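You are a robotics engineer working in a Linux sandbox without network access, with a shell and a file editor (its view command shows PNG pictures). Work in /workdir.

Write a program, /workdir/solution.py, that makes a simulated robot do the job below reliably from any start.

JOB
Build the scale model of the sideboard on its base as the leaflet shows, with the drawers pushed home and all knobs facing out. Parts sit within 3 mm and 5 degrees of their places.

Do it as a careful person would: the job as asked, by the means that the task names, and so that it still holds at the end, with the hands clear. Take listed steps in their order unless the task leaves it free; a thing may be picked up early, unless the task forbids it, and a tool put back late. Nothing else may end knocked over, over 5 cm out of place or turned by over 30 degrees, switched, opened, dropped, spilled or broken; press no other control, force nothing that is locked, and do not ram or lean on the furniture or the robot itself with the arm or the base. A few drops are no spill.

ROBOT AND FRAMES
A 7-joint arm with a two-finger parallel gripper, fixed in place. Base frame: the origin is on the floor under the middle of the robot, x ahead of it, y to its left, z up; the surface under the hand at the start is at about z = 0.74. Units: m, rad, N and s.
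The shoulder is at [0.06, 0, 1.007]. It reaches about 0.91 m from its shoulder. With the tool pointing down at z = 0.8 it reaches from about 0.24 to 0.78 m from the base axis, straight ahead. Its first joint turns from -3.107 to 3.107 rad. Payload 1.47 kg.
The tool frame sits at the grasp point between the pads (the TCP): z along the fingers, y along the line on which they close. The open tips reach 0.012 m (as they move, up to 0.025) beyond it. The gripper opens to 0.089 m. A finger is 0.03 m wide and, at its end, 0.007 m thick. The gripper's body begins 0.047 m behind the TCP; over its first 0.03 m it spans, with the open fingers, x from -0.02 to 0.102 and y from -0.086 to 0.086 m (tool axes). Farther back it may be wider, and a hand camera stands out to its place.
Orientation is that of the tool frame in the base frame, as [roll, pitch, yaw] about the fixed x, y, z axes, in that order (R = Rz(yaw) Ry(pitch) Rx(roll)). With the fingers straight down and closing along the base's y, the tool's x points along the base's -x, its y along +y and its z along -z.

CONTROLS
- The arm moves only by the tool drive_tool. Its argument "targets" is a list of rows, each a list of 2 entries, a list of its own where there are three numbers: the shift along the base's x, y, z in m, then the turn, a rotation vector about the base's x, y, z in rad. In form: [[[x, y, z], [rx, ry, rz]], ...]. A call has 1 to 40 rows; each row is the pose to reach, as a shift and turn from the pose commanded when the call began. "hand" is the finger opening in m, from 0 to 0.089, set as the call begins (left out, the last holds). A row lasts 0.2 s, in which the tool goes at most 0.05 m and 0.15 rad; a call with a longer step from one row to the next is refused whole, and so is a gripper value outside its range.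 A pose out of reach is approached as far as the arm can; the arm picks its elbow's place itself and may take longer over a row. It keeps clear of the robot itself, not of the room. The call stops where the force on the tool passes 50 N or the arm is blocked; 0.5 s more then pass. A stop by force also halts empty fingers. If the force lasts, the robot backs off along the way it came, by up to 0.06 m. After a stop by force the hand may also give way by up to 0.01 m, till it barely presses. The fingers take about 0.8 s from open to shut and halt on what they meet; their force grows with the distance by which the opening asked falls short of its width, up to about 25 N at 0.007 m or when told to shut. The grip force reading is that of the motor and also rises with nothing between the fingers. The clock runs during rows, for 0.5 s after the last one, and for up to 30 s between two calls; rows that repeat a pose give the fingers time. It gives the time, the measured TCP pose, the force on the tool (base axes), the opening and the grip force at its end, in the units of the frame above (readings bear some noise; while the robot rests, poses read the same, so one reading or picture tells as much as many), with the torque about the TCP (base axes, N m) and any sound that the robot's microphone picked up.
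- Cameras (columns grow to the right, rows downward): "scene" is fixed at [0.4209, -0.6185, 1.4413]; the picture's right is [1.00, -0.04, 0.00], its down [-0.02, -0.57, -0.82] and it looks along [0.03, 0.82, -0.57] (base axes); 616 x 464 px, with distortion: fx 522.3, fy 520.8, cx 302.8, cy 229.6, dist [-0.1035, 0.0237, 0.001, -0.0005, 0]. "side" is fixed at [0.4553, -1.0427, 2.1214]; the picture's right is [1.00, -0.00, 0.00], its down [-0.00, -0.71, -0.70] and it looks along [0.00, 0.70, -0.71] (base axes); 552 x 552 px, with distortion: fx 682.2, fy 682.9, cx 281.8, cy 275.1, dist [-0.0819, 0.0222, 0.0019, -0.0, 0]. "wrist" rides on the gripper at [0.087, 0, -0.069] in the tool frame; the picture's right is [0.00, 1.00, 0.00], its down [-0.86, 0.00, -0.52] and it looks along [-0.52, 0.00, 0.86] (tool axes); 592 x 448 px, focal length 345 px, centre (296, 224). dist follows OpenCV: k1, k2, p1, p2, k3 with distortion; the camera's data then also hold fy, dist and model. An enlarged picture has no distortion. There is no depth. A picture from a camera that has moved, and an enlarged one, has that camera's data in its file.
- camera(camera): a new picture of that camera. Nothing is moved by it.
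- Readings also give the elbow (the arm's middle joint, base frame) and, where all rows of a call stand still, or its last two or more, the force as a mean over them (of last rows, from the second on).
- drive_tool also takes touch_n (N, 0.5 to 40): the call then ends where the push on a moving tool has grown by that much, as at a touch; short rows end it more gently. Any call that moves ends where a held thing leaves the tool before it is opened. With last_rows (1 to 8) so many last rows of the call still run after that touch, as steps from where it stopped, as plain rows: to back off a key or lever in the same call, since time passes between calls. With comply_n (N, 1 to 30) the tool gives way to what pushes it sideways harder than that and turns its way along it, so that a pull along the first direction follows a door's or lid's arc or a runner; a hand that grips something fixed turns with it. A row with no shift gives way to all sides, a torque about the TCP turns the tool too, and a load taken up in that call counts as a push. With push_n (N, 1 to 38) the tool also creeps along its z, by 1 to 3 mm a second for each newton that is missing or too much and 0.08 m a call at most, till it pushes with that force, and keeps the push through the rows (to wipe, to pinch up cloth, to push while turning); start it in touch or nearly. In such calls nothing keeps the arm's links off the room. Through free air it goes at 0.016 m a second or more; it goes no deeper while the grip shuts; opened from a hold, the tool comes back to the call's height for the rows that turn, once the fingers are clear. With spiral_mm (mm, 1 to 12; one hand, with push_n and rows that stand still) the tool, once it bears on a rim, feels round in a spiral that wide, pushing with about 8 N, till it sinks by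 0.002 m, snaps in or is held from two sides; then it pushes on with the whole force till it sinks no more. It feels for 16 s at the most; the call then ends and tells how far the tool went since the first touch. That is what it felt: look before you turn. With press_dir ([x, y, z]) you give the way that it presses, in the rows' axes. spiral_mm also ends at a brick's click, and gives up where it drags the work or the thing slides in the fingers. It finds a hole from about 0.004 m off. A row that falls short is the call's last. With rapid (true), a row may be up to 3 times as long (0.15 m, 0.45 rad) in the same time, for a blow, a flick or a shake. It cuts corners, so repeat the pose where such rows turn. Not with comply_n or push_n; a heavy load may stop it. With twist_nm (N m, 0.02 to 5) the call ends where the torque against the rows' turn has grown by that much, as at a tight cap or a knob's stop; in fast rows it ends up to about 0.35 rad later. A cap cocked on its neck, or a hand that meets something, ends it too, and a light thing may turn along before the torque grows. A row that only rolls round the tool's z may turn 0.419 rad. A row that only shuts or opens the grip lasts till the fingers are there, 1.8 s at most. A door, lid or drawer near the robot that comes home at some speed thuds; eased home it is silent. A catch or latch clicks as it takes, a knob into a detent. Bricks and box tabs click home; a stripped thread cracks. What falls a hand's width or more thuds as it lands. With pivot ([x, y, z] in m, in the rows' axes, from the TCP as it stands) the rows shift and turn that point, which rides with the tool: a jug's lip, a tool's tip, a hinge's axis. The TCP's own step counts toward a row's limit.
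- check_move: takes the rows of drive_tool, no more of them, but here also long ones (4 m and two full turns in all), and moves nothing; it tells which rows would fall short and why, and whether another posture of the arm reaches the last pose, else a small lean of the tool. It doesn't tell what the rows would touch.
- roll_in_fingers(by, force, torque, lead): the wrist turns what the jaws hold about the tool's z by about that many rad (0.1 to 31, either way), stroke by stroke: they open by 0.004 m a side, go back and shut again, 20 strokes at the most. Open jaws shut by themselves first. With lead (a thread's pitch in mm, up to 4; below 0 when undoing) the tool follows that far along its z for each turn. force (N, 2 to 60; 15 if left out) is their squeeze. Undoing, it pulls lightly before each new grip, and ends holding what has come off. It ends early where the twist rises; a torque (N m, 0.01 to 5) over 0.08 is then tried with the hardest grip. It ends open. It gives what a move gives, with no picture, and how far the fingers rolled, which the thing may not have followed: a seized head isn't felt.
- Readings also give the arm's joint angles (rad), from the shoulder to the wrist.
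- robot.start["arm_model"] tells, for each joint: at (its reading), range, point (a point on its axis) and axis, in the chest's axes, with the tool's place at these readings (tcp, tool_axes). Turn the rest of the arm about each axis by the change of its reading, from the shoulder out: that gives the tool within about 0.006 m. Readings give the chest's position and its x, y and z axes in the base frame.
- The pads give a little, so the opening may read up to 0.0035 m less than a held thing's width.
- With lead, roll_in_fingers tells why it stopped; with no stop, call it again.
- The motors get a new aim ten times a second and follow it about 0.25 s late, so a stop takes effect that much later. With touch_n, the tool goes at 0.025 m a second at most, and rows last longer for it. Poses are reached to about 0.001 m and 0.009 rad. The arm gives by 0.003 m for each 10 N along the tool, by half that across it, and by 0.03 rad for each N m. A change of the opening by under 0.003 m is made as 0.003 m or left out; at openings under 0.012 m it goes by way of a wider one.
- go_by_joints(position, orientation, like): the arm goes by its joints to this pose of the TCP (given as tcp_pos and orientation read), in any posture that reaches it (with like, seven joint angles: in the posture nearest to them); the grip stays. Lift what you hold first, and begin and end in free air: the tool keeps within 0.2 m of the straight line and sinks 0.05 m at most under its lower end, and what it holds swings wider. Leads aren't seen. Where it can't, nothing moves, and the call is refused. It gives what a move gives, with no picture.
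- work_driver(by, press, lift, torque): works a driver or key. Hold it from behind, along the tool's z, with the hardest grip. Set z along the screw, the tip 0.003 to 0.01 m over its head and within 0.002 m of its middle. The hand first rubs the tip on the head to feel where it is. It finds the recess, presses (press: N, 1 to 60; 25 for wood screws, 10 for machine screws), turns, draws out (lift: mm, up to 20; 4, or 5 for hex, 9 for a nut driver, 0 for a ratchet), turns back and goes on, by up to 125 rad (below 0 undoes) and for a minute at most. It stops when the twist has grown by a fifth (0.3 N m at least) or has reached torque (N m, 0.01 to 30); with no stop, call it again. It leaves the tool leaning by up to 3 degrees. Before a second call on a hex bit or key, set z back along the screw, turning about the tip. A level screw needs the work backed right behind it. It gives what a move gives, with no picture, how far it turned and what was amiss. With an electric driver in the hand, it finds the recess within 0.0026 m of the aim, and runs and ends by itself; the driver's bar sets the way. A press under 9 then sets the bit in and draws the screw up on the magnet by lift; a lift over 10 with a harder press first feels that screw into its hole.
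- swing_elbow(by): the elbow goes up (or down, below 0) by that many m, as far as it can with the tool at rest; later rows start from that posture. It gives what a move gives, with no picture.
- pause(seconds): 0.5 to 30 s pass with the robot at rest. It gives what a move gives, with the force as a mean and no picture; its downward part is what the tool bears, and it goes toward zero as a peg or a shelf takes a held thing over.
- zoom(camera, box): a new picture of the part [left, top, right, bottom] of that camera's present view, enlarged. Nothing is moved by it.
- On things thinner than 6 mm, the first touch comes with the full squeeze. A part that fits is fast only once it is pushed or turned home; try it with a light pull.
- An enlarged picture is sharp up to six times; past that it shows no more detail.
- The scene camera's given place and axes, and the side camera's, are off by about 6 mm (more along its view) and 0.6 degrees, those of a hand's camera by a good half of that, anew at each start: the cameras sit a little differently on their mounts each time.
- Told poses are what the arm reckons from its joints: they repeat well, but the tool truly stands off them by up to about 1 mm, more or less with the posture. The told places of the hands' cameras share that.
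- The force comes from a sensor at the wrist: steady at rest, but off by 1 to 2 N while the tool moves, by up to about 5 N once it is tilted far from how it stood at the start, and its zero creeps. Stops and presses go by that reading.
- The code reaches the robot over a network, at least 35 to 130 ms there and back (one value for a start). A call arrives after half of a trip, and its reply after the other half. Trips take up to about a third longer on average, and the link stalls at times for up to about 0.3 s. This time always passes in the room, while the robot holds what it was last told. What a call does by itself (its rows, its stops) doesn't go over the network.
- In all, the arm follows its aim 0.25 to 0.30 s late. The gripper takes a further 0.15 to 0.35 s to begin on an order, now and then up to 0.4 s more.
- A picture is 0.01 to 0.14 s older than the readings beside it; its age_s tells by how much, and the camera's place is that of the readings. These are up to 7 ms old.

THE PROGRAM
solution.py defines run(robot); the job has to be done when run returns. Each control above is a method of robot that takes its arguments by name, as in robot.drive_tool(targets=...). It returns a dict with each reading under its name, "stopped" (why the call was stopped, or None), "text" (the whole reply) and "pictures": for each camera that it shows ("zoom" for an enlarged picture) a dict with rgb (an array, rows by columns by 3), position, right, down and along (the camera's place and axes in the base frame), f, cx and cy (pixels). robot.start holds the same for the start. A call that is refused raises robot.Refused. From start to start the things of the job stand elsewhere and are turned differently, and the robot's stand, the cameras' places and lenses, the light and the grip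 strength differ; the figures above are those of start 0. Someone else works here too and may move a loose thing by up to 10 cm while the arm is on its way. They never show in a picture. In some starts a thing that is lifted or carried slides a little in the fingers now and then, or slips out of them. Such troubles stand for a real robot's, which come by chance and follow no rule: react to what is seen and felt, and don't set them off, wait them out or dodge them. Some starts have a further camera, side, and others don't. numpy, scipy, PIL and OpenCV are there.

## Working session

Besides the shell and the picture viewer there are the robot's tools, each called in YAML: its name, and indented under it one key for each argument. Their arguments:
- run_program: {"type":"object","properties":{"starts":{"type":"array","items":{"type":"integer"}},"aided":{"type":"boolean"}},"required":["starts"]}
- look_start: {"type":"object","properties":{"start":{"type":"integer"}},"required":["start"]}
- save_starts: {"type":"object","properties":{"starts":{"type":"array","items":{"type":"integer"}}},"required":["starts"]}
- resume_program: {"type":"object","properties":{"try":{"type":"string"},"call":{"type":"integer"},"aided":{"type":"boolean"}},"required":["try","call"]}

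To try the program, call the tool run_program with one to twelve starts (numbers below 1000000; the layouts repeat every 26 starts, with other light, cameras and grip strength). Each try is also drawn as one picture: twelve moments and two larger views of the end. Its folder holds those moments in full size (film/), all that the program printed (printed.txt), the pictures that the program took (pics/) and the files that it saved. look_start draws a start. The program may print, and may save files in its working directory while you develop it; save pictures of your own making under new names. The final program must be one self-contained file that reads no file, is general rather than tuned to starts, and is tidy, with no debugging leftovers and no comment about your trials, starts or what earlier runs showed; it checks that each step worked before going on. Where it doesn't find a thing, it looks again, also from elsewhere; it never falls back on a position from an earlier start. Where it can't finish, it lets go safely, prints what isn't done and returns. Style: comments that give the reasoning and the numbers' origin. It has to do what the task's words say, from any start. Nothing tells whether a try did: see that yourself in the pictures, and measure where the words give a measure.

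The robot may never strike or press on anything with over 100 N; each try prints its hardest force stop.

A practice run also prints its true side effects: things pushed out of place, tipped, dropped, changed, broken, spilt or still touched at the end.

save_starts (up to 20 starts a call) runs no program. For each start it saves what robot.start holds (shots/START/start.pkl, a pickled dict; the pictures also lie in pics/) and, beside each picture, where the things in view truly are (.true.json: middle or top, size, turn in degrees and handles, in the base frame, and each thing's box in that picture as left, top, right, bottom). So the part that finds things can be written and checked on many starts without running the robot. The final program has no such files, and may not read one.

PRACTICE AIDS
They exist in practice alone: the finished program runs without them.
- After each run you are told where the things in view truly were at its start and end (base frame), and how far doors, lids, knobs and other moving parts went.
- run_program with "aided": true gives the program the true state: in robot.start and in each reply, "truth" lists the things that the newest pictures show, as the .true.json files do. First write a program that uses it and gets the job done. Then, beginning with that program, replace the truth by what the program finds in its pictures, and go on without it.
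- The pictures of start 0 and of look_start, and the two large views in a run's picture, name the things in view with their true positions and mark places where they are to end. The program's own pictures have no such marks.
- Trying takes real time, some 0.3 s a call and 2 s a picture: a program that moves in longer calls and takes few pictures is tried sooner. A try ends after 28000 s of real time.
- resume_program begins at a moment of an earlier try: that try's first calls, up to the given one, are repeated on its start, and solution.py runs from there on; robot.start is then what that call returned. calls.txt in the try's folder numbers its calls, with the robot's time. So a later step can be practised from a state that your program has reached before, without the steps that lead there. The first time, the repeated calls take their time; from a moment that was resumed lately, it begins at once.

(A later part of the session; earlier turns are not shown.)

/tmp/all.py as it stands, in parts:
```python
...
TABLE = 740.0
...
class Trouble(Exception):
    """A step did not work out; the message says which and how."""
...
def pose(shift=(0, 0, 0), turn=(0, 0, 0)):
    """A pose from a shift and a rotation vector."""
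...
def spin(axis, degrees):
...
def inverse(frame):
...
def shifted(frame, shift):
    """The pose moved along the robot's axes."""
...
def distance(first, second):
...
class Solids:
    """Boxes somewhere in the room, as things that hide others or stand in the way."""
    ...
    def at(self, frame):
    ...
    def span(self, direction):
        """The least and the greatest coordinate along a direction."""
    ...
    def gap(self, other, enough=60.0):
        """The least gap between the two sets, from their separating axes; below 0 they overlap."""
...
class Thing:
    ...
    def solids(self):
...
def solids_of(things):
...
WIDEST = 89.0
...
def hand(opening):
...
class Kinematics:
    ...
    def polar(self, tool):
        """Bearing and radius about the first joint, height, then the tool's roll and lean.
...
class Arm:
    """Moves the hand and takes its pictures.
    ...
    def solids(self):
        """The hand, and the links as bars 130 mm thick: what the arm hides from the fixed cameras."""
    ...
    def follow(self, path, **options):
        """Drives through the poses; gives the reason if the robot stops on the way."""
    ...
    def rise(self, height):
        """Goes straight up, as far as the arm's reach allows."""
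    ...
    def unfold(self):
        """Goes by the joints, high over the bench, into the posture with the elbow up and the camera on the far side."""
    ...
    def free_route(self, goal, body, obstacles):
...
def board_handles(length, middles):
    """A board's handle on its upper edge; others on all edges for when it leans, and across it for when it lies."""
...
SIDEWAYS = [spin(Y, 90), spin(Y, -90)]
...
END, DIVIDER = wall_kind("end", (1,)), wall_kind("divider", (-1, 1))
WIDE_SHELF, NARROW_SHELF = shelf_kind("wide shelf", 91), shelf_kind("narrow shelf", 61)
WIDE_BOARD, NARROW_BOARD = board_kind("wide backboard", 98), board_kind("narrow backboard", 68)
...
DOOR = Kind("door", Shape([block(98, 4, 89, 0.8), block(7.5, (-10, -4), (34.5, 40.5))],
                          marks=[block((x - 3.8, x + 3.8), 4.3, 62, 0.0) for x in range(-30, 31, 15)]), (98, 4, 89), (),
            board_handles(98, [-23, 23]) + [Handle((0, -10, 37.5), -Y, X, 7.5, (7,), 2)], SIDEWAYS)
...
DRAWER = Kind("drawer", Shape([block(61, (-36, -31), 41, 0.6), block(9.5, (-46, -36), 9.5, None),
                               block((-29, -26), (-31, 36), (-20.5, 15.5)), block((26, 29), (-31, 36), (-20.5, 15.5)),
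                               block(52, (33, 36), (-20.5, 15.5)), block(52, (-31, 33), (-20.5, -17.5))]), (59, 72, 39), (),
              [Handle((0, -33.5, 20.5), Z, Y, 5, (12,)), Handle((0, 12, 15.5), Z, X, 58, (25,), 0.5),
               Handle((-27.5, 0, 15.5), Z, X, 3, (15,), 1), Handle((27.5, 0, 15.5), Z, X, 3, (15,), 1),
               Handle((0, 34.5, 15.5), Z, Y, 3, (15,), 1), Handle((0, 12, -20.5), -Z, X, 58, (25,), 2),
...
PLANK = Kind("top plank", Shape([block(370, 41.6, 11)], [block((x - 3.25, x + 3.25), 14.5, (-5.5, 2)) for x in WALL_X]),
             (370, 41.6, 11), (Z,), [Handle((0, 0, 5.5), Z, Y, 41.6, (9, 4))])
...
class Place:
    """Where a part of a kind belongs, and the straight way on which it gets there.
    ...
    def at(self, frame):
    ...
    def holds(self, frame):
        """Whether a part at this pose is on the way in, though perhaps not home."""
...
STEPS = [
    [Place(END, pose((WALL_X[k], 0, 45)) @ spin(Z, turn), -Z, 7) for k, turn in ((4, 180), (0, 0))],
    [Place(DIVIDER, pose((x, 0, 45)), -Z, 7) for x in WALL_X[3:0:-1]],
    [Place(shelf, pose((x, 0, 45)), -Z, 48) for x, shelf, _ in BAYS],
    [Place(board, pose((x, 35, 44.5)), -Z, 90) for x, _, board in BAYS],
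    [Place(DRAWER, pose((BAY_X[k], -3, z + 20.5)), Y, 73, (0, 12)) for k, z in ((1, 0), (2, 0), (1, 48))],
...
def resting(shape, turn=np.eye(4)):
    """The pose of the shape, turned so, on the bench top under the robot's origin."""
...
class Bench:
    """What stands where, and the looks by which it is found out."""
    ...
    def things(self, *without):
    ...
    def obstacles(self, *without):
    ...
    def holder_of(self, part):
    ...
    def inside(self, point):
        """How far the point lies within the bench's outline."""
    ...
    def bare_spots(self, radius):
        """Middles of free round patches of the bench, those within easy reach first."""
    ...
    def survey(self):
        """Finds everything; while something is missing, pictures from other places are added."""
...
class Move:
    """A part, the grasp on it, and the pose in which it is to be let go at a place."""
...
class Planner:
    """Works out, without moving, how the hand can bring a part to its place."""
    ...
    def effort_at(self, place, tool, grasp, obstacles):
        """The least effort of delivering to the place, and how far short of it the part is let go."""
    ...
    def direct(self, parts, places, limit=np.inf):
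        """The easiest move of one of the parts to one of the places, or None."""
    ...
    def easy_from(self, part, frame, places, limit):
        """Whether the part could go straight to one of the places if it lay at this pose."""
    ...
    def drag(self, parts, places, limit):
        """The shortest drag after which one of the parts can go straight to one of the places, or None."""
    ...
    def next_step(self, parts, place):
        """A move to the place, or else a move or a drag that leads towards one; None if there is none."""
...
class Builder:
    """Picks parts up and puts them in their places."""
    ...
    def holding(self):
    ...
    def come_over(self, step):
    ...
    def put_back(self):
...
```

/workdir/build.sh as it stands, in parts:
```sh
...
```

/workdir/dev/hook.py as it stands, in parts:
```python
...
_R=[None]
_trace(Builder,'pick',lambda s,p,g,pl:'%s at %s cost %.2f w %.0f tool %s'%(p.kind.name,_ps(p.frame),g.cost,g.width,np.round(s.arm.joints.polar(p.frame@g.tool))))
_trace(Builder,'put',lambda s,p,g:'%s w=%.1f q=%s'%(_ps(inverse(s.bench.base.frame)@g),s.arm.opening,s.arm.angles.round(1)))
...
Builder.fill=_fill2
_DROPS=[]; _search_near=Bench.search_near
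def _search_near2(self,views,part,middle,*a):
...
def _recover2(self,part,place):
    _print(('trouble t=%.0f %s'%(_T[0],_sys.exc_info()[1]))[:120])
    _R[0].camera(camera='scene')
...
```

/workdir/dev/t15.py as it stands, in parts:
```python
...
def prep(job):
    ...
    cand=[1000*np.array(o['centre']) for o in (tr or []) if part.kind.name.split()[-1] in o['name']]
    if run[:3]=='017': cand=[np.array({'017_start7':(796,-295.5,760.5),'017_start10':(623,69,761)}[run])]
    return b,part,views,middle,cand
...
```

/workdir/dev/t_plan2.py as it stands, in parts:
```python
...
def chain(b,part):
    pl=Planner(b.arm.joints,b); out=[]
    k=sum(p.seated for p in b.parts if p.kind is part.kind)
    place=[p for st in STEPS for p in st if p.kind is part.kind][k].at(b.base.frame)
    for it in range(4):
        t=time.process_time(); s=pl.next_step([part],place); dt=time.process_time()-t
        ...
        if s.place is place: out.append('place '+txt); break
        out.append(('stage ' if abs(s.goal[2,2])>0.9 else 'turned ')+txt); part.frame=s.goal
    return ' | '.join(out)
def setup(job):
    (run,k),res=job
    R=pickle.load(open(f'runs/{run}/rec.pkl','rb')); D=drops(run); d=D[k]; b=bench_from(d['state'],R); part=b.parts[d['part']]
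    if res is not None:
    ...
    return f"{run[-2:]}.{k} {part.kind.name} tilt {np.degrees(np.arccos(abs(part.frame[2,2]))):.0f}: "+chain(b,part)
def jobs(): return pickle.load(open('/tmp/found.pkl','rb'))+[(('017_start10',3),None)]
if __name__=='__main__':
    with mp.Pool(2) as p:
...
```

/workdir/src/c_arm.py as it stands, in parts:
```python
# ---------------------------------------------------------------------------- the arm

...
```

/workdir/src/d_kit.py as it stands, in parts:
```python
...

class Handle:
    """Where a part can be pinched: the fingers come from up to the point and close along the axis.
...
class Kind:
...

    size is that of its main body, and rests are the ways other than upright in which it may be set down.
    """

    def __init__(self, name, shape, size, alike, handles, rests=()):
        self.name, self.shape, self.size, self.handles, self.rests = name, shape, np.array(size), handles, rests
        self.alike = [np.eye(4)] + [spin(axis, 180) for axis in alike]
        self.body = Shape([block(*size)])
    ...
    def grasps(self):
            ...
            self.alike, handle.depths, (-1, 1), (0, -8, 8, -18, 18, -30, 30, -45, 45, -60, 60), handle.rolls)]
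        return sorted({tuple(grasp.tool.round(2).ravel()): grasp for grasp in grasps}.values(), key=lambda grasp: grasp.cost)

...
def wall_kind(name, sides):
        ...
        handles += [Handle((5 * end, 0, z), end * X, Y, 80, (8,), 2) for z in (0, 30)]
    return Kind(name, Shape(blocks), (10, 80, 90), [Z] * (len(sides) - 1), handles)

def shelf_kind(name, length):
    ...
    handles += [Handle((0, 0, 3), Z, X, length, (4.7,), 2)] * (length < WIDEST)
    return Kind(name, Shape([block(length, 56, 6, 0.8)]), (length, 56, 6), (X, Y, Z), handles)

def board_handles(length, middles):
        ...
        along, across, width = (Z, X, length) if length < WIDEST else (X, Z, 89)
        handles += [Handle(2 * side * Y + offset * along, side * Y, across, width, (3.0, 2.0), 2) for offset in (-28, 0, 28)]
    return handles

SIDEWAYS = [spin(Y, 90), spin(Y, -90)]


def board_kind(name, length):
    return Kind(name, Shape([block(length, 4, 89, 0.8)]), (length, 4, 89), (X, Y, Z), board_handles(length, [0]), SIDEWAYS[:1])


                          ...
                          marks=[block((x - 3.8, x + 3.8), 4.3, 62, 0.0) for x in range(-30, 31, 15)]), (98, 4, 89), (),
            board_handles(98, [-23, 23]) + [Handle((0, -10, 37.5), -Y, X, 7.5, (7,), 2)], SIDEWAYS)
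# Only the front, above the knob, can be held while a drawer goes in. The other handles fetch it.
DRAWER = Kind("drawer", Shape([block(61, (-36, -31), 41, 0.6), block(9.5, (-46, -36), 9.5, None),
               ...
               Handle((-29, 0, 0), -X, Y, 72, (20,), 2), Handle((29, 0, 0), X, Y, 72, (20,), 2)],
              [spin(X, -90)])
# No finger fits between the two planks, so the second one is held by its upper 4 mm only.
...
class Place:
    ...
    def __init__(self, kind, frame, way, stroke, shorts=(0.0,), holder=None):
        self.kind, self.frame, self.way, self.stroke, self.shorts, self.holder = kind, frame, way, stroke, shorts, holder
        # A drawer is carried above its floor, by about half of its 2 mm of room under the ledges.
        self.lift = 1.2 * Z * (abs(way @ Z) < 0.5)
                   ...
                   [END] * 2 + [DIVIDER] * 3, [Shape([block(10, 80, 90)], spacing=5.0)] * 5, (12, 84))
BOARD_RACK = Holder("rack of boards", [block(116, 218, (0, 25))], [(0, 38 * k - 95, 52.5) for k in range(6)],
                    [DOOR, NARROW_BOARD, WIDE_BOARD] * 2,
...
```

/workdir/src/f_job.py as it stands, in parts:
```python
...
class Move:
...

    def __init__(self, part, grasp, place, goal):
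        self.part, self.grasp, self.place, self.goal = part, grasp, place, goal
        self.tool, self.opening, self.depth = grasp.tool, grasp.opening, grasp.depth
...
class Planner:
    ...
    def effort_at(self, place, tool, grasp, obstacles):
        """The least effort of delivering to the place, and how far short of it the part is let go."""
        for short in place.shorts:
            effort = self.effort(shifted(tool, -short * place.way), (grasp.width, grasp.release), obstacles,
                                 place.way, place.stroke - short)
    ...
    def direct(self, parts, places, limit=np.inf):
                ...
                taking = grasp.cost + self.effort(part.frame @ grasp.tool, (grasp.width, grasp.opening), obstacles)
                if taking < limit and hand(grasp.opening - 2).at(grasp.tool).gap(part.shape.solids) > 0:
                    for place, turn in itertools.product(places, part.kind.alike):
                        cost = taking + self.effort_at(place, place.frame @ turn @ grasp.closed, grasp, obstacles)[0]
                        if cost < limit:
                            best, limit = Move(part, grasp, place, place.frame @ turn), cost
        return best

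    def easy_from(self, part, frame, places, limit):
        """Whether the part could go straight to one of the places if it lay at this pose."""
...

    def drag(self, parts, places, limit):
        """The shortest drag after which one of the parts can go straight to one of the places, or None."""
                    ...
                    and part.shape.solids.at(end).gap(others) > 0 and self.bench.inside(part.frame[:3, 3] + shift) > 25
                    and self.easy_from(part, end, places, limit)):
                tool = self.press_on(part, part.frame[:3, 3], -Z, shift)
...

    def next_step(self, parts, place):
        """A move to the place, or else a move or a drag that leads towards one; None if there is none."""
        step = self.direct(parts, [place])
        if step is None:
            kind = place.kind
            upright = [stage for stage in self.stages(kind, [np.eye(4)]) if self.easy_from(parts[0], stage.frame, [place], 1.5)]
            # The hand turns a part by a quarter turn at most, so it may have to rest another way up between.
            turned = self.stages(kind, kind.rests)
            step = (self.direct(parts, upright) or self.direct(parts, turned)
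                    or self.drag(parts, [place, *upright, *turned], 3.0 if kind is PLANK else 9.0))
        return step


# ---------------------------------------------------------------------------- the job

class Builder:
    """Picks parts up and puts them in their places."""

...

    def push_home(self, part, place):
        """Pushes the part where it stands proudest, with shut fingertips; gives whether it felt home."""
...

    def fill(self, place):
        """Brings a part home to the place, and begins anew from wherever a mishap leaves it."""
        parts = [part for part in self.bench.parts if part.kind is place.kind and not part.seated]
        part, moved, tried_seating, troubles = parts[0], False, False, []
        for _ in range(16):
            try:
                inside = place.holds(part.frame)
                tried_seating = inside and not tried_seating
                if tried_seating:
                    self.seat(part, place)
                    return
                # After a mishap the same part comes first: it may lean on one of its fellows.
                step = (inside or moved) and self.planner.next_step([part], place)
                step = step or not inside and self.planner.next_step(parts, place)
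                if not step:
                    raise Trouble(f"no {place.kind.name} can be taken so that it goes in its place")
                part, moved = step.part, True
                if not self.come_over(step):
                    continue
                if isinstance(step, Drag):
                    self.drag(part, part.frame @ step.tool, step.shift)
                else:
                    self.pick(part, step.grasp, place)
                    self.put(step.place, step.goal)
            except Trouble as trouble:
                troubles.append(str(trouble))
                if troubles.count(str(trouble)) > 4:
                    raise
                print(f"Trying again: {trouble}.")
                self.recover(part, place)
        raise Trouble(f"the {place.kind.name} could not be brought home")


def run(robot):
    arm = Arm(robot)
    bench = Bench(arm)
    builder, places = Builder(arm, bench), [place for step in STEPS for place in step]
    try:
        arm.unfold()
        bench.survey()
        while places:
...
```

```bash
cd /workdir; python3 - <<'EOF'
from dev.ed import *
sub(D,"size is that of its main body, and rests are the ways other than upright in which it may be set down.",
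"size is that of its main body. Between two moves it may be set on the bench, turned as in\n    rests, or stood in its rack, upright or turned as in sideways.")
sub(D,"""alike, handles, rests=()):
        self.name, self.shape, self.size, self.handles, self.rests = name, shape, np.array(size), handles, rests
""","""alike, handles, rests=(), sideways=()):
        self.name, self.shape, self.size, self.handles = name, shape, np.array(size), handles
        self.rests, self.sideways = rests, sideways
""")
sub(D,"[Z] * (len(sides) - 1), handles)","[Z] * (len(sides) - 1), handles, [spin(Y, -90)])")
sub(D,"(length, 56, 6), (X, Y, Z), handles)","(length, 56, 6), (X, Y, Z), handles, [UPRIGHT])")
sub(D,"(3.0, 2.0), 2)","(7, 3, 2), 2)")
sub(D,"""SIDEWAYS = [spin(Y, 90), spin(Y, -90)]


""","")
sub(D,"""board_handles(length, [0]), SIDEWAYS[:1])""","""board_handles(length, [0]),
                [FACE_UP], [spin(Y, 90)])""")
sub(D,"(7,), 2)], SIDEWAYS)","(7,), 2)],\n            [FACE_UP], [spin(Y, 90), spin(Y, -90)])")
sub(D,"              [spin(X, -90)])","              [UPRIGHT, FACE_UP])")
sub(D,"class Handle:","UPRIGHT, FACE_UP = np.eye(4), spin(X, -90)\n\n\nclass Handle:")
sub(D,"""        # A drawer is carried above""","""        # What it costs to get on from here, if the part is only set down to be taken anew.
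        self.cost = 0.0
        # A drawer is carried above""")
sub(F,"cost = taking + self.effort_at(place, place.frame @ turn @ grasp.closed, grasp, obstacles)[0]","cost = taking + place.cost\n                        if cost < limit:\n                            cost += self.effort_at(place, place.frame @ turn @ grasp.closed, grasp, obstacles)[0]")
sub(F,"best, limit = Move(part, grasp, place, place.frame @ turn), cost","best, limit = Move(part, grasp, place, place.frame @ turn, cost), cost")
sub(F,"""place, goal):
        self.part, self.grasp, self.place, self.goal = part, grasp, place, goal""","""place, goal, cost):
        self.part, self.grasp, self.place, self.goal, self.cost = part, grasp, place, goal, cost""")
sub(F,"""        for short in place.shorts:
""","""        # Only a slot can strip a board from fingers that barely span it.
        if grasp.width >= WIDEST and not place.holder:
            return np.inf, 0.0
        for short in place.shorts:
""")
between(F,"    def easy_from(","    def drag(",'''    def cost_from(self, part, frame, places, limit):
        """What it would cost to move the part on to one of the places if it lay at this pose."""
        kept, part.frame = part.frame, frame
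        move = self.direct([part], places, limit)
        part.frame = kept
        return move.cost if move else np.inf

    def stages(self, kind):
        """Places where a part can be set down to be taken anew, in groups, the handiest first."""
        for holder in self.bench.holders:
            spots = [holder.frame @ spot for spot in holder.kind.spots if kind in holder.kind.kinds]
            free = [spot for spot in spots if all(np.linalg.norm((spot - part.frame)[:2, 3]) > 12 for part in self.bench.parts)]
            for rests in ([UPRIGHT], kind.sideways) if free else ():
                yield [Place(kind, shifted(spot @ spin(Z, turn) @ rest, (resting(kind.shape, rest) - resting(kind.shape))[:3, 3]),
                             -Z, 18, holder=holder) for spot, turn, rest in itertools.product(free, (0, 180), rests)]
        for rest in kind.rests:
            middles = itertools.islice(self.bench.bare_spots(np.linalg.norm(kind.size) / 2 + 8), 8)
            yield [Place(kind, pose(middle) @ spin(Z, turn) @ resting(kind.shape, rest), -Z, 8, (0, 5))
                   for middle, turn in itertools.product(middles, range(0, 360, 45))]

''')
sub(F,"self.easy_from(part, end, places, limit)):","self.cost_from(part, end, places, limit) < limit):")
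between(F,"    def next_step(","# ------------------------------------------------------------------------",'''    def next_step(self, parts, place):
        """A move to the place, or else a move or a drag that leads towards one; None if there is none.

        The hand turns a part by a quarter turn at most, so one that has fallen over may take several moves.
        """
        goals, step = [place], self.direct(parts, [place])
        for stages in self.stages(place.kind) if step is None else ():
            for stage in stages:
                stage.cost = 1 + self.cost_from(parts[0], stage.frame, goals, 3.0 if stage.frame[2, 2] > 0.9 else 20.0)
            goals += [stage for stage in stages if stage.cost < np.inf]
            step = self.direct(parts, stages)
            if step:
                break
        return step or self.drag(parts, goals, 3.0 if place.kind is PLANK else 20.0)


''')
sub(F,"""                    self.put(step.place, step.goal)
""","""                    self.put(step.place, step.goal)
                    if step.place is not place:
                        part.frame = step.goal
""")
sub('dev/t_plan2.py',"'stage ' if abs(s.goal[2,2])>0.9 else 'turned '","'stage ' if abs(s.goal[2,2])>0.9 else 'turned ' if s.place.holder else 'lying '")
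sub('dev/t_plan2.py',"range(4)","range(6)")
sub('dev/t_plan2.py',"/tmp/found.pkl","dev/found.pkl")
EOF
cat > dev/t_plan3.py <<'EOF'
# synthetic flat / toppled poses round the holder
from dev.t_plan2 import *
def case(job):
    run,name,seed=job; rng=np.random.default_rng(seed); kind=globals()[name]
    R=pickle.load(open(f'runs/{run}/rec.pkl','rb')); b=bench_from(R['states'][0],R); pl=Planner(b.arm.joints,b)
    skip=rng.integers(2)
    for place in [p for st in STEPS for p in st]:
        if place.kind is kind:
            if skip==0: break
            skip=0
        p=[p for p in b.parts if p.kind is place.kind and not p.seated][-1]; p.frame,p.seated=place.at(b.base.frame).frame,True
    part=[p for p in b.parts if p.kind is kind and not p.seated][-1]; home=part.frame[:3,3].copy(); holder=b.holder_of(part)
    for _ in range(3000):
        if kind in (END,DIVIDER): rest=spin(Y,rng.choice([-90,90]))
        elif kind is DRAWER: rest=[spin(X,90),spin(X,-90),spin(X,180),spin(Y,90),spin(Y,-90)][rng.integers(5)]
        elif 'shelf' in kind.name: rest=np.eye(4)
        else: rest=spin(X,rng.choice([-90,90]))
        if kind is DOOR and rest[2,1]>0: rest=spin(X,-5.6)@rest
        f=pose(np.r_[home[:2]+rng.normal(0,70,2),0])@spin(Z,rng.uniform(0,360))@resting(kind.shape,rest)
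        if holder and holder.solids().gap(Solids(np.eye(3),f[:3,3],(0,0,50)))<-8: f=shifted(f,(holder.solids().span(Z)[1]-TABLE+0.05)*Z)
        if kind.shape.solids.at(f).gap(solids_of(b.things(part)))>0 and b.inside(f[:3,3])>10: break
    else: return 'no pose',None
    part.frame=f; 
    return f"{run[-2:]} {name} {seed} z{f[2,3]:.0f} r{b.arm.joints.polar(f)[1]:.0f}: "+chain(b,part),(b,f,kind)
RUNS=['017_start7','017_start8','017_start9','017_start10','012_start1','012_start2','012_start3','012_start4','012_start5','012_start6']
def txt(job): return case(job)[0]
if __name__=='__main__':
    n=int(sys.argv[1])
    J=[(RUNS[s%10],name,s) for name in sys.argv[2:] for s in range(n)]
    with mp.Pool(2) as p:
        for o in p.imap(txt,J,1): print(o,flush=True)
EOF
export OMP_NUM_THREADS=1 OPENBLAS_NUM_THREADS=1; time python3 -m dev.t_plan2; time python3 -m dev.t_plan3 10 NARROW_BOARD WIDE_BOARD DOOR
```

```text
26.0 divider tilt 31: place w80 d26 c2.0 lean 31>0 0s
26.3 door tilt 0: turned w4 d16 c3.5 lean 30>60 3s | place w4 d16 c1.5 lean 60>30 0s
28.0 end tilt 23: place w80 d26 c2.0 lean 23>0 0s
28.1 end tilt 18: place w80 d26 c2.0 lean 18>0 0s
28.2 wide backboard tilt 0: NONE 17s
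28.6 drawer tilt 0: NONE 11s
29.0 end tilt 32: place w80 d8 c3.5 lean 29>60 0s
29.2 door tilt 0: NONE 21s
31.0 end tilt 17: place w80 d26 c2.0 lean 17>0 0s
31.3 wide backboard tilt 34: stage w4 d16 c2.0 lean 34>0 0s | place w4 d16 c0.0 lean 0>0 0s
10.3 narrow backboard tilt 77: lying w68 d7 c2.4 lean 17>8 14s | stage w68 d3 c5.2 lean 45>45 1s | place w4 d16 c0.0 lean 0>0 0s
t7 NARROW_BOARD 0 z767 r592: lying w68 d3 c3.4 lean 8>8 15s | stage w68 d3 c6.0 lean 60>30 1s | place w4 d16 c0.0 lean 0>0 0s
t8 NARROW_BOARD 1 z767 r696: NONE 16s
t9 NARROW_BOARD 2 z767 r593: stage w68 d7 c4.2 lean 45>45 1s | place w4 d16 c0.0 lean 0>0 0s
10 NARROW_BOARD 3 z768 r521: stage w68 d3 c5.2 lean 45>45 0s | place w4 d16 c0.0 lean 0>0 0s
t1 NARROW_BOARD 4 z767 r598: lying w68 d3 c3.0 lean 0>0 26s | stage w68 d3 c6.0 lean 60>30 1s | place w4 d16 c0.0 lean 0>0 0s
t2 NARROW_BOARD 5 z767 r619: lying w68 d3 c3.0 lean 0>0 21s | stage w68 d3 c6.0 lean 60>30 1s | place w4 d16 c0.0 lean 0>0 0s
t3 NARROW_BOARD 6 z742 r740: NONE 20s
t4 NARROW_BOARD 7 z767 r673: NONE 20s
t5 NARROW_BOARD 8 z767 r450: stage w68 d3 c4.5 lean 30>60 0s | place w4 d16 c0.0 lean 0>0 0s
t6 NARROW_BOARD 9 z742 r633: NONE 34s
t7 WIDE_BOARD 0 z767 r644: NONE 6s
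t8 WIDE_BOARD 1 z742 r758: NONE 9s
t9 WIDE_BOARD 2 z742 r668: NONE 7s
10 WIDE_BOARD 3 z768 r595: NONE 6s
t1 WIDE_BOARD 4 z742 r753: NONE 15s
t2 WIDE_BOARD 5 z742 r696: NONE 12s
t3 WIDE_BOARD 6 z742 r579: NONE 18s
t4 WIDE_BOARD 7 z742 r808: NONE 6s
t5 WIDE_BOARD 8 z767 r500: NONE 15s
t6 WIDE_BOARD 9 z742 r695: NONE 20s
t7 DOOR 0 z771 r545: NONE 10s
t8 DOOR 1 z767 r631: place w8 d7 c3.5 lean 30>60 0s
t9 DOOR 2 z767 r404: place w8 d7 c3.5 lean 30>60 0s
10 DOOR 3 z773 r441: NONE 10s
t1 DOOR 4 z767 r534: lying w8 d7 c2.0 lean 0>0 19s | place w8 d7 c4.2 lean 45>45 0s
t2 DOOR 5 z767 r554: place w8 d7 c3.5 lean 30>60 0s
t3 DOOR 6 z747 r694: NONE 23s
t4 DOOR 7 z772 r591: NONE 10s
t5 DOOR 8 z767 r410: place w8 d7 c3.5 lean 30>60 0s
t6 DOOR 9 z747 r465: NONE 18s
real	0m36.934s
user	1m10.256s
sys	0m0.156s

real	3m11.361s
user	6m1.231s
sys	0m0.442s
```

```bash
cd /workdir; python3 - <<'EOF'
from dev.ed import *
sub(F,"hand(grasp.opening - 2).at(grasp.tool).gap(part.shape.solids) > 0","hand(grasp.width + 1).at(grasp.tool).gap(part.shape.solids) > 0")
EOF
git status >/dev/null 2>&1 || echo nogit; python3 - <<'EOF'
from dev.t_plan3 import *
for kind in (WIDE_BOARD,NARROW_BOARD,DOOR,END,DRAWER,WIDE_SHELF,PLANK):
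    a=[hand(g.width+1).at(g.tool).gap(kind.shape.solids)>0 for g in kind.grasps]; c=[hand(g.opening-2).at(g.tool).gap(kind.shape.solids)>0 for g in kind.grasps]
    print(kind.name,len(a),sum(a),sum(c), sorted({(g.width,round(g.depth),round(g.cost,1)) for g,x,y in zip(kind.grasps,a,c) if y and not x})[:12])
EOF
```

```text
nogit
wide backboard 1100 968 688 [(4, 6, 5.0), (4, 16, 1.0), (4, 16, 1.4), (4, 16, 1.9), (4, 16, 2.5), (4, 16, 3.2), (4, 16, 4.0)]
narrow backboard 1100 988 1092 [(4, 6, 5.0), (4, 16, 1.0), (4, 16, 1.4), (4, 16, 1.9), (4, 16, 2.5), (4, 16, 3.2), (4, 16, 4.0)]
door 1122 987 703 [(4, 6, 5.0), (4, 16, 1.0), (4, 16, 1.4), (4, 16, 1.9), (4, 16, 2.5), (4, 16, 3.2), (4, 16, 4.0)]
end 220 216 216 []
drawer 220 220 220 []
wide shelf 792 260 772 [(56, 11, 4.0), (56, 11, 4.4), (56, 11, 4.9), (56, 11, 5.5), (56, 11, 5.9), (56, 11, 6.2), (56, 11, 6.4), (56, 11, 7.0), (56, 11, 7.8), (56, 11, 8.5), (56, 16, 3.0), (56, 16, 3.4)]
top plank 44 36 36 []
```

```bash
cd /workdir; python3 - <<'EOF'
from dev.ed import *
sub(F,"if taking < limit and hand(grasp.width + 1).at(grasp.tool).gap(part.shape.solids) > 0:","if taking < limit:")
sub(D,'''        return sorted({tuple(grasp.tool.round(2).ravel()): grasp for grasp in grasps}.values(), key=lambda grasp: grasp.cost)''',
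'''        distinct = {tuple(grasp.tool.round(2).ravel()): grasp for grasp in grasps}.values()
        return sorted((grasp for grasp in distinct if hand(max(grasp.opening - 2, grasp.width + 1)).at(grasp.tool).gap(self.shape.solids) > 0),
                      key=lambda grasp: grasp.cost)''')
EOF
export OMP_NUM_THREADS=1 OPENBLAS_NUM_THREADS=1;  time python3 -m dev.t_plan3 10 WIDE_BOARD DOOR
```

```text
t7 WIDE_BOARD 0 z767 r644: NONE 5s
t8 WIDE_BOARD 1 z742 r758: NONE 9s
t9 WIDE_BOARD 2 z742 r668: NONE 8s
10 WIDE_BOARD 3 z768 r595: NONE 6s
t1 WIDE_BOARD 4 z742 r753: NONE 13s
t2 WIDE_BOARD 5 z742 r696: NONE 11s
t3 WIDE_BOARD 6 z742 r579: NONE 17s
t4 WIDE_BOARD 7 z742 r808: NONE 5s
t5 WIDE_BOARD 8 z767 r500: drag [90.  0.] 17s | turned w89 d3 c5.2 lean 45>45 1s | place w4 d16 c2.2 lean 45>45 0s
t6 WIDE_BOARD 9 z742 r695: NONE 20s
t7 DOOR 0 z771 r545: turned w89 d7 c3.5 lean 30>60 5s | stage w4 d16 c3.5 lean 30>60 1s | place w4 d16 c0.0 lean 0>0 0s
t8 DOOR 1 z767 r631: place w8 d7 c3.5 lean 30>60 0s
t9 DOOR 2 z767 r404: place w8 d7 c3.5 lean 30>60 0s
10 DOOR 3 z773 r441: turned w89 d7 c3.5 lean 30>60 3s | place w4 d16 c1.5 lean 60>30 0s
t1 DOOR 4 z767 r534: turned w89 d3 c4.5 lean 30>60 4s | place w4 d16 c1.5 lean 60>30 0s
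t2 DOOR 5 z767 r554: place w8 d7 c3.5 lean 30>60 0s
t3 DOOR 6 z747 r694: turned w89 d2 c5.5 lean 30>60 4s | place w4 d16 c1.5 lean 60>30 0s
t4 DOOR 7 z772 r591: turned w89 d7 c3.5 lean 30>60 5s | place w4 d16 c2.2 lean 45>45 0s
t5 DOOR 8 z767 r410: place w8 d7 c3.5 lean 30>60 0s
t6 DOOR 9 z747 r465: turned w89 d2 c5.5 lean 30>60 3s | place w4 d16 c1.5 lean 60>30 0s
real	1m10.929s
user	2m18.896s
sys	0m0.200s
```

```bash
cd /workdir; python3 - <<'EOF'
from dev.ed import *
sub('dev/t_plan3.py',"""    return f"{run[-2:]} {name} {seed} z{f[2,3]:.0f} r{b.arm.joints.polar(f)[1]:.0f}: "+chain(b,part),(b,f,kind)
""","""    if DRY: return b,part
    head=f"{run[-2:]} {name} {seed} z{f[2,3]:.0f} r{b.arm.joints.polar(f)[1]:.0f}: "
    out=chain(b,part)
    if out.startswith('NONE'):
        step=next(st for st in STEPS if any(p.kind is kind for p in st)); n=0
        for place in step:
            if any(p.seated and distance(p.frame,place.at(b.base.frame).frame)<1 for p in b.parts): continue
            c=[p for p in b.parts if p.kind is place.kind and not p.seated and p is not part]
            if c: c[0].frame,c[0].seated=place.at(b.base.frame).frame,True; n+=1
        if n: out='later: '+chain(b,part)
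    return head+out,0
DRY=False
""")
sub('dev/t_plan2.py',"""    k=sum(p.seated for p in b.parts if p.kind is part.kind)
    place=[p for st in STEPS for p in st if p.kind is part.kind][k].at(b.base.frame)
""","""    place=next(q for q in (p.at(b.base.frame) for st in STEPS for p in st if p.kind is part.kind) if not any(o.seated and distance(o.frame,q.frame)<3 for o in b.parts))
""")
EOF
export OMP_NUM_THREADS=1 OPENBLAS_NUM_THREADS=1;  time python3 -m dev.t_plan3 10 WIDE_BOARD; cat > dev/t_map3.py <<'EOF'
import dev.t_plan3 as T
from dev.t_plan3 import *
from dev.map import bmap
T.DRY=True; ims=[]
for a in sys.argv[1:]:
    name,s=a.split(':'); b,part=T.case((RUNS[int(s)%10],name,int(s)))
    im=bmap(b,[part],0.6)[0]; im=im[100:450,:600] if 'shelf' in part.kind.name or part.kind in (END,DIVIDER) else im[100:450,300:]
    im=im.copy(); cv2.putText(im,a,(3,14),0,0.5,(255,255,0),1); ims.append(im)
mont(ims,'v/a.png',3,0.9)
EOF
python3 -m dev.t_map3 WIDE_BOARD:{0,1,2,3,4,5,6,7,9}
```

```text
t7 WIDE_BOARD 0 z767 r644: later: NONE 8s
t8 WIDE_BOARD 1 z742 r758: later: NONE 12s
t9 WIDE_BOARD 2 z742 r668: later: turned w89 d3 c5.2 lean 45>45 1s | place w4 d16 c1.5 lean 60>30 0s
10 WIDE_BOARD 3 z768 r595: later: drag [64. 64.] 8s | turned w89 d3 c5.2 lean 45>45 1s | place w4 d16 c1.5 lean 60>30 0s
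t1 WIDE_BOARD 4 z742 r753: later: NONE 22s
t2 WIDE_BOARD 5 z742 r696: later: NONE 16s
t3 WIDE_BOARD 6 z742 r579: later: turned w89 d3 c4.5 lean 30>60 1s | place w4 d16 c2.2 lean 45>45 0s
t4 WIDE_BOARD 7 z742 r808: later: NONE 10s
t5 WIDE_BOARD 8 z767 r500: drag [90.  0.] 16s | turned w89 d3 c5.2 lean 45>45 1s | place w4 d16 c2.2 lean 45>45 0s
t6 WIDE_BOARD 9 z742 r695: later: turned w89 d3 c5.2 lean 45>45 1s | place w4 d16 c1.5 lean 60>30 0s
real	1m38.782s
user	3m10.620s
sys	0m0.132s
```

View /workdir/v/a.png

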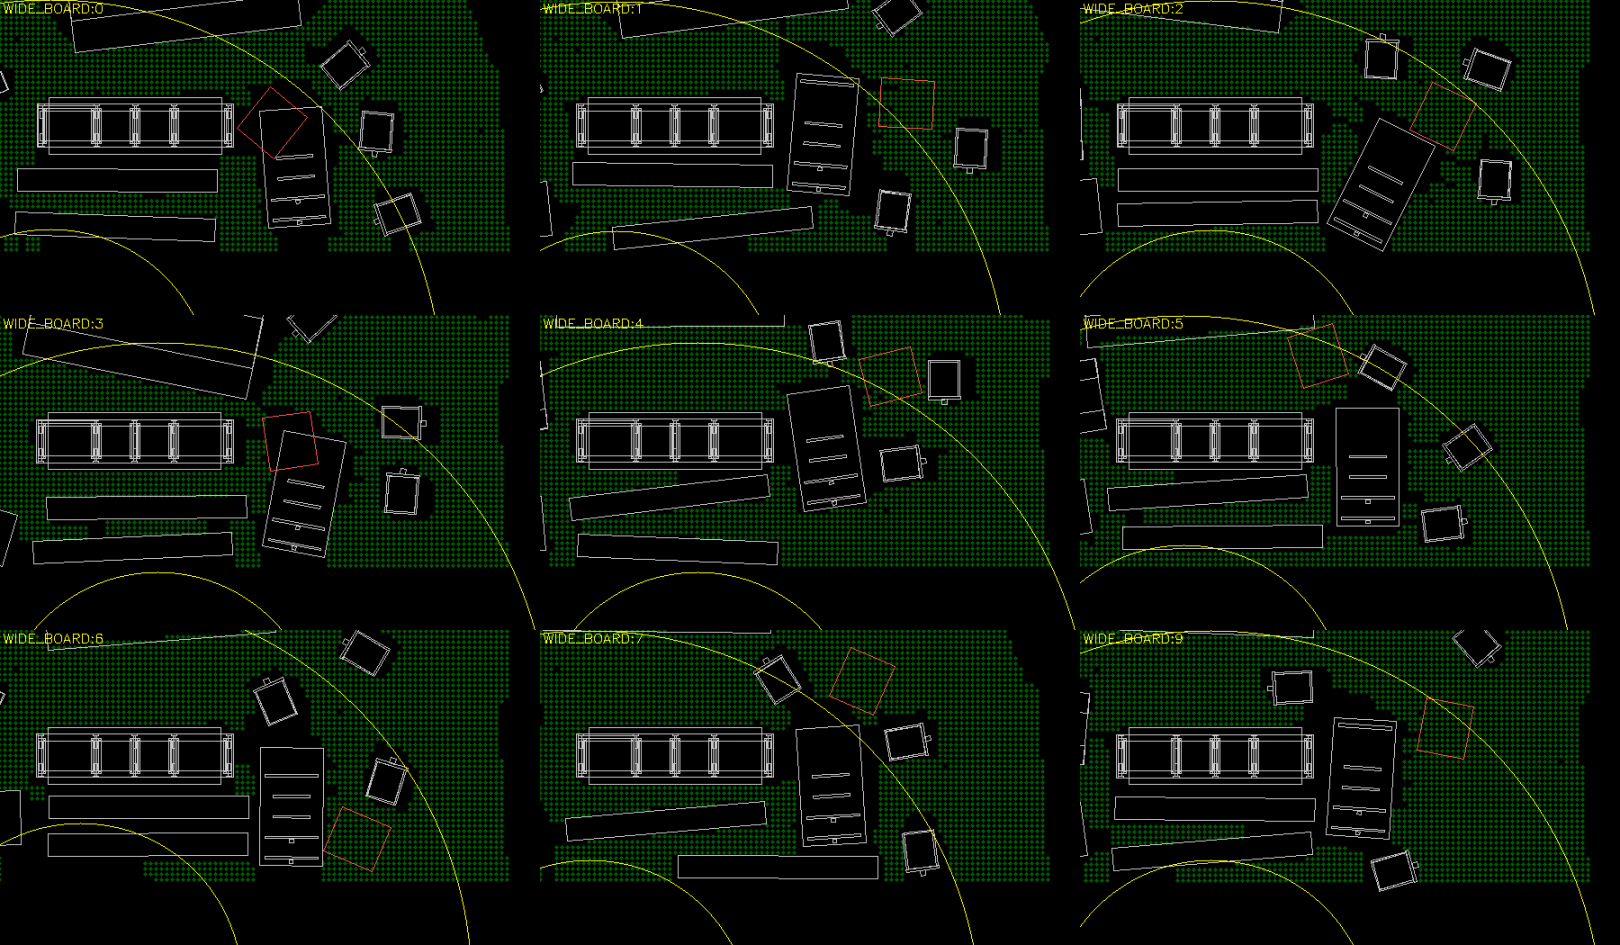

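```bash
cd /workdir; python3 - <<'EOF'
from dev.ed import *
between(F,"    def fill(",None,'''    def fill(self, place):
        """Brings a part home to the place, and begins anew from wherever a mishap leaves it."""
        parts = [part for part in self.bench.parts if part.kind is place.kind and not part.seated]
        part, moved, tried_seating, troubles = parts[0], False, False, []
        stuck = f"no {place.kind.name} can be taken so that it goes in its place"
        for _ in range(20):
            try:
                inside = place.holds(part.frame)
                tried_seating = inside and not tried_seating
                if tried_seating:
                    self.seat(part, place)
                    return
                # After a mishap the same part comes first: it may lean on one of its fellows.
                step = (inside or moved) and self.planner.next_step([part], place)
                step = step or not inside and self.planner.next_step(parts, place)
                if not step:
                    raise Trouble(stuck)
                part, moved = step.part, True
                if self.come_over(step):
                    self.carry_out(step, place)
            except Trouble as trouble:
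                print(f"Trying again: {trouble}.")
                troubles.append(str(trouble))
                self.recover(part, place)
                if troubles.count(stuck) > 1 or troubles.count(troubles[-1]) > 4:
                    raise
        raise Trouble(f"the {place.kind.name} could not be brought home")

    def build(self, steps):
        """Fills the places step by step, and strikes each from its list when it is done."""
        for places in steps:
            # The order within a step is free, and taking the other parts may free one that has fallen among them.
            for last_turn in (False, True):
                for place in list(places):
                    try:
                        self.fill(place.at(self.bench.base.frame))
                        places.remove(place)
                    except Trouble:
                        if last_turn:
                            raise


def run(robot):
    arm = Arm(robot)
    bench = Bench(arm)
    builder, steps = Builder(arm, bench), [list(places) for places in STEPS]
    try:
        arm.unfold()
        bench.survey()
        builder.build(steps)
    except (Trouble, robot.Refused) as trouble:
        print(f"Stopped: {trouble}. Not in place: {', '.join(place.kind.name for places in steps for place in places)}.")
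        with contextlib.suppress(Trouble, robot.Refused):
            if builder.holding():
                builder.put_back()
    else:
        print("The sideboard is built.")
    with contextlib.suppress(Trouble, robot.Refused):
        arm.rise(TABLE + 300)
''')
sub(F,"    def push_home(",'''    def carry_out(self, step, place):
        """Does a step on the way to the place."""
        part = step.part
        if isinstance(step, Drag):
            self.drag(part, part.frame @ step.tool, step.shift)
            return
        self.pick(part, step.grasp, place)
        self.put(step.place, step.goal)
        if step.place is not place:
            part.frame = step.goal

    def push_home(''')
EOF
cat > dev/drop.py <<'EOF'
# ---- dev: opens the fingers at a random row of a carry, to exercise the recovery
_RNG=[None]; _DROPPED=set(); _put=Builder.put; _fill3=Builder.fill
def _put2(self,place,goal):
    arm,part=self.arm,self.part
    if _RNG[0] is None: _RNG[0]=np.random.default_rng(int(abs(self.bench.base.frame[0,3]))+_SEED)
    rng=_RNG[0]
    if id(part) not in _DROPPED and _sys._getframe(1).f_code.co_name=='carry_out':
        _DROPPED.add(id(part))
        if rng.uniform()<_ODDS.get(part.kind.name.split()[-1],0):
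            tool=shifted(goal@inverse(self.held),place.lift-(place.stroke+25)*place.way)
            path=arm.free_route(tool,hand(arm.opening)+part.shape.solids.at(self.held),self.bench.obstacles(part))
            k=int(rng.integers(0,min(len(path)-2,_ROWS)))
            if k: arm.follow(path[:k])
            _print('DROP',part.kind.name,'row',k,'of',len(path),'t=%.0f'%_T[0]); print('DROP',part.kind.name,k,len(path))
            arm.follow(path[k:k+2],hand=min(89,arm.opening+14)/1000)
            raise Trouble('dropped')
    _put(self,place,goal)
Builder.put=_put2
def _fill4(self,place):
    _fill3(self,place)
    if place.kind.name.split()[-1]==_LAST and not any(p.kind.name.split()[-1]==_LAST and not p.seated for p in self.bench.parts): raise _R[0].Refused('enough')
Builder.fill=_fill4
EOF
echo "_SEED=0; _ROWS=9; _LAST='divider'; _ODDS=dict(end=1,divider=1)" > dev/cfg.py
sed -i 's/^_DROPS=\[\]; _search_near=Bench.search_near/_DROPS=[]; _search_near=Bench.search_near/' dev/hook.py
python3 - <<'EOF'
from dev.ed import *
sub('dev/hook.py',"'%s at %s cost %.2f w %.0f tool %s'%(p.kind.name,_ps(p.frame),g.cost,g.width,","'%s at %s tilt %.0f cost %.2f w %.0f d %.0f tool %s'%(p.kind.name,_ps(p.frame),np.degrees(np.arccos(np.clip(p.frame[2,2],-1,1))),g.cost,g.width,g.depth,")
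sub('dev/hook.py',"    _print(('trouble t=%.0f %s'%(_T[0],_sys.exc_info()[1]))[:120])","    if str(_sys.exc_info()[1])!='dropped': _print(('trouble t=%.0f %s'%(_T[0],_sys.exc_info()[1]))[:120])")
EOF
./build.sh dev/hook.py dev/drop.py dev/cfg.py
```

```text
(no output)
```

run_program:
  starts: [28,29]

```text
start 28: the program ran to its end; ended at 737 s after 366 calls; force stops 0; side effects: none; picture: runs/024_start28/film.png
truly, at the start (base frame, m): model end middle [0.07, 0.483, 0.8], turned -36.0 degrees; model divider middle [0.034, 0.51, 0.8], turned -36.0 degrees; model divider middle [0.108, 0.456, 0.8], turned -36.0 degrees; model divider middle [0.182, 0.401, 0.8], turned -36.0 degrees; model end middle [0.145, 0.428, 0.8], turned 144.0 degrees; wide model shelf middle [0.21, 0.569, 0.761], turned -36.0 degrees; wide model backboard middle [0.655, 0.113, 0.793], turned -45.0 degrees; narrow model shelf middle [0.298, 0.505, 0.761], turned -36.0 degrees; narrow model backboard middle [0.602, 0.06, 0.793], turned -45.0 degrees; narrow model shelf middle [0.355, 0.582, 0.761], turned -36.0 degrees; narrow model backboard middle [0.628, 0.087, 0.793], turned -45.0 degrees; wide model shelf middle [0.267, 0.647, 0.761], turned -36.0 degrees; wide model backboard middle [0.682, 0.14, 0.793], turned -45.0 degrees; model drawer middle [0.642, -0.103, 0.76], turned 52.0 degrees; model drawer middle [0.763, 0.189, 0.76], turned -164.0 degrees; model drawer middle [0.766, -0.031, 0.76], turned -100.0 degrees
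truly, at the end (base frame, m): model end middle [0.327, 0.429, 0.817], turned -45.0 degrees; model divider middle [0.5, 0.257, 0.817], turned -45.0 degrees; model divider middle [0.449, 0.308, 0.817], turned -45.0 degrees; model divider middle [0.398, 0.359, 0.817], turned -45.0 degrees; model end middle [0.57, 0.186, 0.817], turned 135.0 degrees; wide model shelf middle [0.199, 0.56, 0.761], turned -23.0 degrees; wide model backboard middle [0.655, 0.113, 0.793], turned -45.0 degrees; narrow model shelf middle [0.299, 0.5, 0.761], turned -39.0 degrees; narrow model backboard middle [0.602, 0.06, 0.793], turned -45.0 degrees; narrow model shelf middle [0.355, 0.582, 0.761], turned -36.0 degrees; narrow model backboard middle [0.628, 0.087, 0.793], turned -45.0 degrees; wide model shelf middle [0.267, 0.647, 0.761], turned -36.0 degrees; wide model backboard middle [0.682, 0.14, 0.793], turned -45.0 degrees; model drawer middle [0.642, -0.103, 0.76], turned 52.0 degrees; model drawer middle [0.763, 0.189, 0.76], turned -164.0 degrees; model drawer middle [0.766, -0.031, 0.76], turned -100.0 degrees
DROP end row 0 of 23 t=138
DROP end row 0 of 16 t=232
trouble t=320 the divider is not where it was
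DROP divider row 7 of 25 t=388
DROP divider row 1 of 21 t=489
DROP divider row 6 of 15 t=590
Stopped: enough. Not in place: divider, wide shelf, wide shelf, narrow shelf, narrow shelf, wide backboard, wide backboard, narrow backboard, narrow backboard, drawer, drawer, drawer, door, door, top plank, top plank.
end t=737 cpu=253

start 29: the program ran to its end; ended at 673 s after 323 calls; force stops 0; side effects: none; picture: runs/024_start29/film.png
truly, at the start (base frame, m): model end middle [0.366, 0.269, 0.8], turned -88.0 degrees; model divider middle [0.365, 0.314, 0.8], turned -88.0 degrees; model divider middle [0.367, 0.222, 0.8], turned -88.0 degrees; model divider middle [0.37, 0.13, 0.8], turned -88.0 degrees; model end middle [0.369, 0.176, 0.8], turned 92.0 degrees; wide model shelf middle [0.554, 0.325, 0.761], turned -113.0 degrees; wide model backboard middle [0.448, -0.39, 0.793], turned -90.0 degrees; narrow model shelf middle [0.511, 0.225, 0.761], turned -113.0 degrees; narrow model backboard middle [0.372, -0.39, 0.793], turned -90.0 degrees; narrow model shelf middle [0.6, 0.188, 0.761], turned -113.0 degrees; narrow model backboard middle [0.41, -0.39, 0.793], turned -90.0 degrees; wide model shelf middle [0.642, 0.288, 0.761], turned -113.0 degrees; wide model backboard middle [0.486, -0.391, 0.793], turned -90.0 degrees; model drawer middle [0.59, -0.358, 0.76], turned 113.0 degrees; model drawer middle [0.442, -0.566, 0.76], turned 73.0 degrees; model drawer middle [0.678, -0.521, 0.76], turned 150.0 degrees
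truly, at the end (base frame, m): model end middle [0.485, 0.072, 0.817], turned -90.0 degrees; model divider middle [0.485, -0.172, 0.817], turned -90.0 degrees; model divider middle [0.485, -0.1, 0.817], turned -90.0 degrees; model divider middle [0.485, -0.028, 0.817], turned 90.0 degrees; model end middle [0.485, -0.272, 0.817], turned 90.0 degrees; wide model shelf middle [0.554, 0.325, 0.761], turned -113.0 degrees; wide model backboard middle [0.448, -0.39, 0.793], turned -90.0 degrees; narrow model shelf middle [0.51, 0.226, 0.761], turned -113.0 degrees; narrow model backboard middle [0.372, -0.39, 0.793], turned -90.0 degrees; narrow model shelf middle [0.6, 0.188, 0.761], turned -113.0 degrees; narrow model backboard middle [0.41, -0.39, 0.793], turned -90.0 degrees; wide model shelf middle [0.642, 0.288, 0.761], turned -113.0 degrees; wide model backboard middle [0.486, -0.391, 0.793], turned -90.0 degrees; model drawer middle [0.59, -0.358, 0.76], turned 113.0 degrees; model drawer middle [0.442, -0.566, 0.76], turned 73.0 degrees; model drawer middle [0.678, -0.521, 0.76], turned 150.0 degrees
DROP end row 1 of 23 t=157
DROP end row 2 of 15 t=255
DROP divider row 3 of 24 t=355
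DROP divider row 7 of 21 t=453
DROP divider row 6 of 16 t=562
Stopped: enough. Not in place: divider, wide shelf, wide shelf, narrow shelf, narrow shelf, wide backboard, wide backboard, narrow backboard, narrow backboard, drawer, drawer, drawer, door, door, top plank, top plank.
end t=673 cpu=226
```

```bash
cd /workdir; cat > dev/brief.sh <<'EOF'
#!/bin/bash
# short digest of a run's log
grep -E "fill call|left|pushed|rubbed|Trying|Stopped|put_back|search_near|drag call|seated|text:|DROP|^pick|^put" /workdir/runs/$1/log.txt | grep -v "drive_tool stopped" | sed -E 's/fill call ([0-9]+) t=([0-9]+) cpu=[0-9]+: ===== ([a-z ]+) lens.*/\n[\1] \3:/; s/ short 0(\.0)?$//; s/  +/ /g; s/ moment .*//; s/search_near pics \[([0-9]+),[^]]*\] (\w+) \(([^|]*)\|.*/found@\1 \2 \3/; s/^pick call ([0-9]+).* tilt/pick@\1 tilt/; s/^put call.*/put/; s/^(drag|put_back) call ([0-9]+)[^:]*:/\1@\2/; s/Trying again/TRY/; s/ tool \[.*//; s/ seated: \[[^]]*\]/seat/' | tr '\n' '~' | sed 's/~~/\n/g; s/~/;/g' | cut -c1-${2:-700} | grep -E "${3:-.}"
EOF
dev/brief.sh 024_start28; dev/brief.sh 024_start29
```

```text
;[52] end:;pick@54 tilt 3 cost 0.00 w 10 d 22;DROP end 0 23;TRY: dropped.; found@30 True 146.7 425.5 799.5 ;pick@79 tilt 6 cost 0.00 w 10 d 22;put; left 0.0;seat 0.1 0.93/431 proud 0.0
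[99] end:;pick@101 tilt 3 cost 0.00 w 10 d 22;DROP end 0 16;TRY: dropped.; found@51 True 81.7 493.3 794.3 ;pick@128 tilt 60 cost 3.50 w 80 d 8;put; left 0.4;seat 0.4 0.94/254 proud 0.0
[148] divider:;TRY: the divider is not where it was.; found@72 True 28.5 515.0 799.2 ;pick@171 tilt 8 cost 0.00 w 10 d 22;DROP divider 7 25;TRY: dropped.; found@83 True 241.8 482.6 756.1 ;pick@199 tilt 72 cost 3.50 w 80 d 8;put; left -0.4;seat 0.1 0.92/379 proud 0.1
[219] divider:;pick@221 tilt 9 cost 0.00 w 10 d 22;DROP divider 1 21;TRY: dropped.; found@105 True 124.4 480.4 804.4 ;pick@247 tilt 61 cost 0.90 w 10 d 22;put; left 5.9 push [-0.5 -0.1 -4.8]; left 5.4 push [-0.4 0.3 -4.7]; left -0.0;seat 0.2 0.89/481 proud 0.0
[273] divider:;pick@275 tilt 0 cost 0.00 w 10 d 22;DROP divider 6 15;TRY: dropped.; found@126 True 338.8 305.8 766.8 ;pick@301 tilt 85 cost 2.40 w 80 d 8;put; left -0.2;pick@321 tilt 94 cost 3.50 w 80 d 8;put; left 9.3 push [-0. 0.4 -0.1]; left -1.3;pick@342 tilt 2 cost 0.00 w 10 d 22;put; left 5.8 push [-0.1 0.2 -0.1]; left 0.2;seat 0.2 0.90/487 proud 0.0;Stopped: enough. Not in place: divider, wide shelf, wide shelf, narrow shelf, narrow shelf, wide backboard, wide backboard, narrow backboard, narrow backboard, drawer, drawer, drawer, door, door, top plank, top plank.;
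;[56] end:;pick@58 tilt 3 cost 0.00 w 10 d 22;DROP end 1 23;TRY: dropped.; found@30 True 366.5 171.5 799.7 ;pick@84 tilt 9 cost 0.00 w 10 d 22;put; left 0.1;seat 0.1 0.90/419 proud 0.1
[104] end:;pick@106 tilt 3 cost 0.00 w 10 d 22;DROP end 2 15; call 112 t=256 text: heard: thud;TRY: dropped.; found@51 True 363.4 274.1 800.1 ;pick@133 tilt 6 cost 0.00 w 10 d 22;put; left 6.6 push [-1.2 0.1 -3.4]; left 0.0;seat 0.3 0.86/399 proud 0.2
[156] divider:;pick@158 tilt 0 cost 0.00 w 10 d 22;DROP divider 3 24; call 164 t=356 text: heard: thud;TRY: dropped.; found@72 True 359.6 310.1 804.0 ;pick@185 tilt 12 cost 0.00 w 10 d 22;put; left 0.2;seat 0.2 0.90/523 proud -0.0
[205] divider:;pick@207 tilt 0 cost 0.00 w 10 d 22;DROP divider 7 21; call 213 t=454 text: heard: thud;TRY: dropped.; found@93 True 469.2 236.3 761.7 ;pick@233 tilt 73 cost 2.90 w 80 d 26;put; left 0.0;seat 0.1 0.89/478 proud 0.2
[254] divider:;pick@258 tilt 9 cost 0.00 w 10 d 22;DROP divider 6 16;TRY: dropped.; found@114 True 399.6 145.6 775.1 ;pick@284 tilt 95 cost 3.50 w 80 d 8;put; left -1.1;pick@302 tilt 0 cost 0.00 w 10 d 22;put; left -0.1;seat 0.1 0.88/498 proud 0.2;Stopped: enough. Not in place: divider, wide shelf, wide shelf, narrow shelf, narrow shelf, wide backboard, wide backboard, narrow backboard, narrow backboard, drawer, drawer, drawer, door, door, top plank, top plank.;
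```

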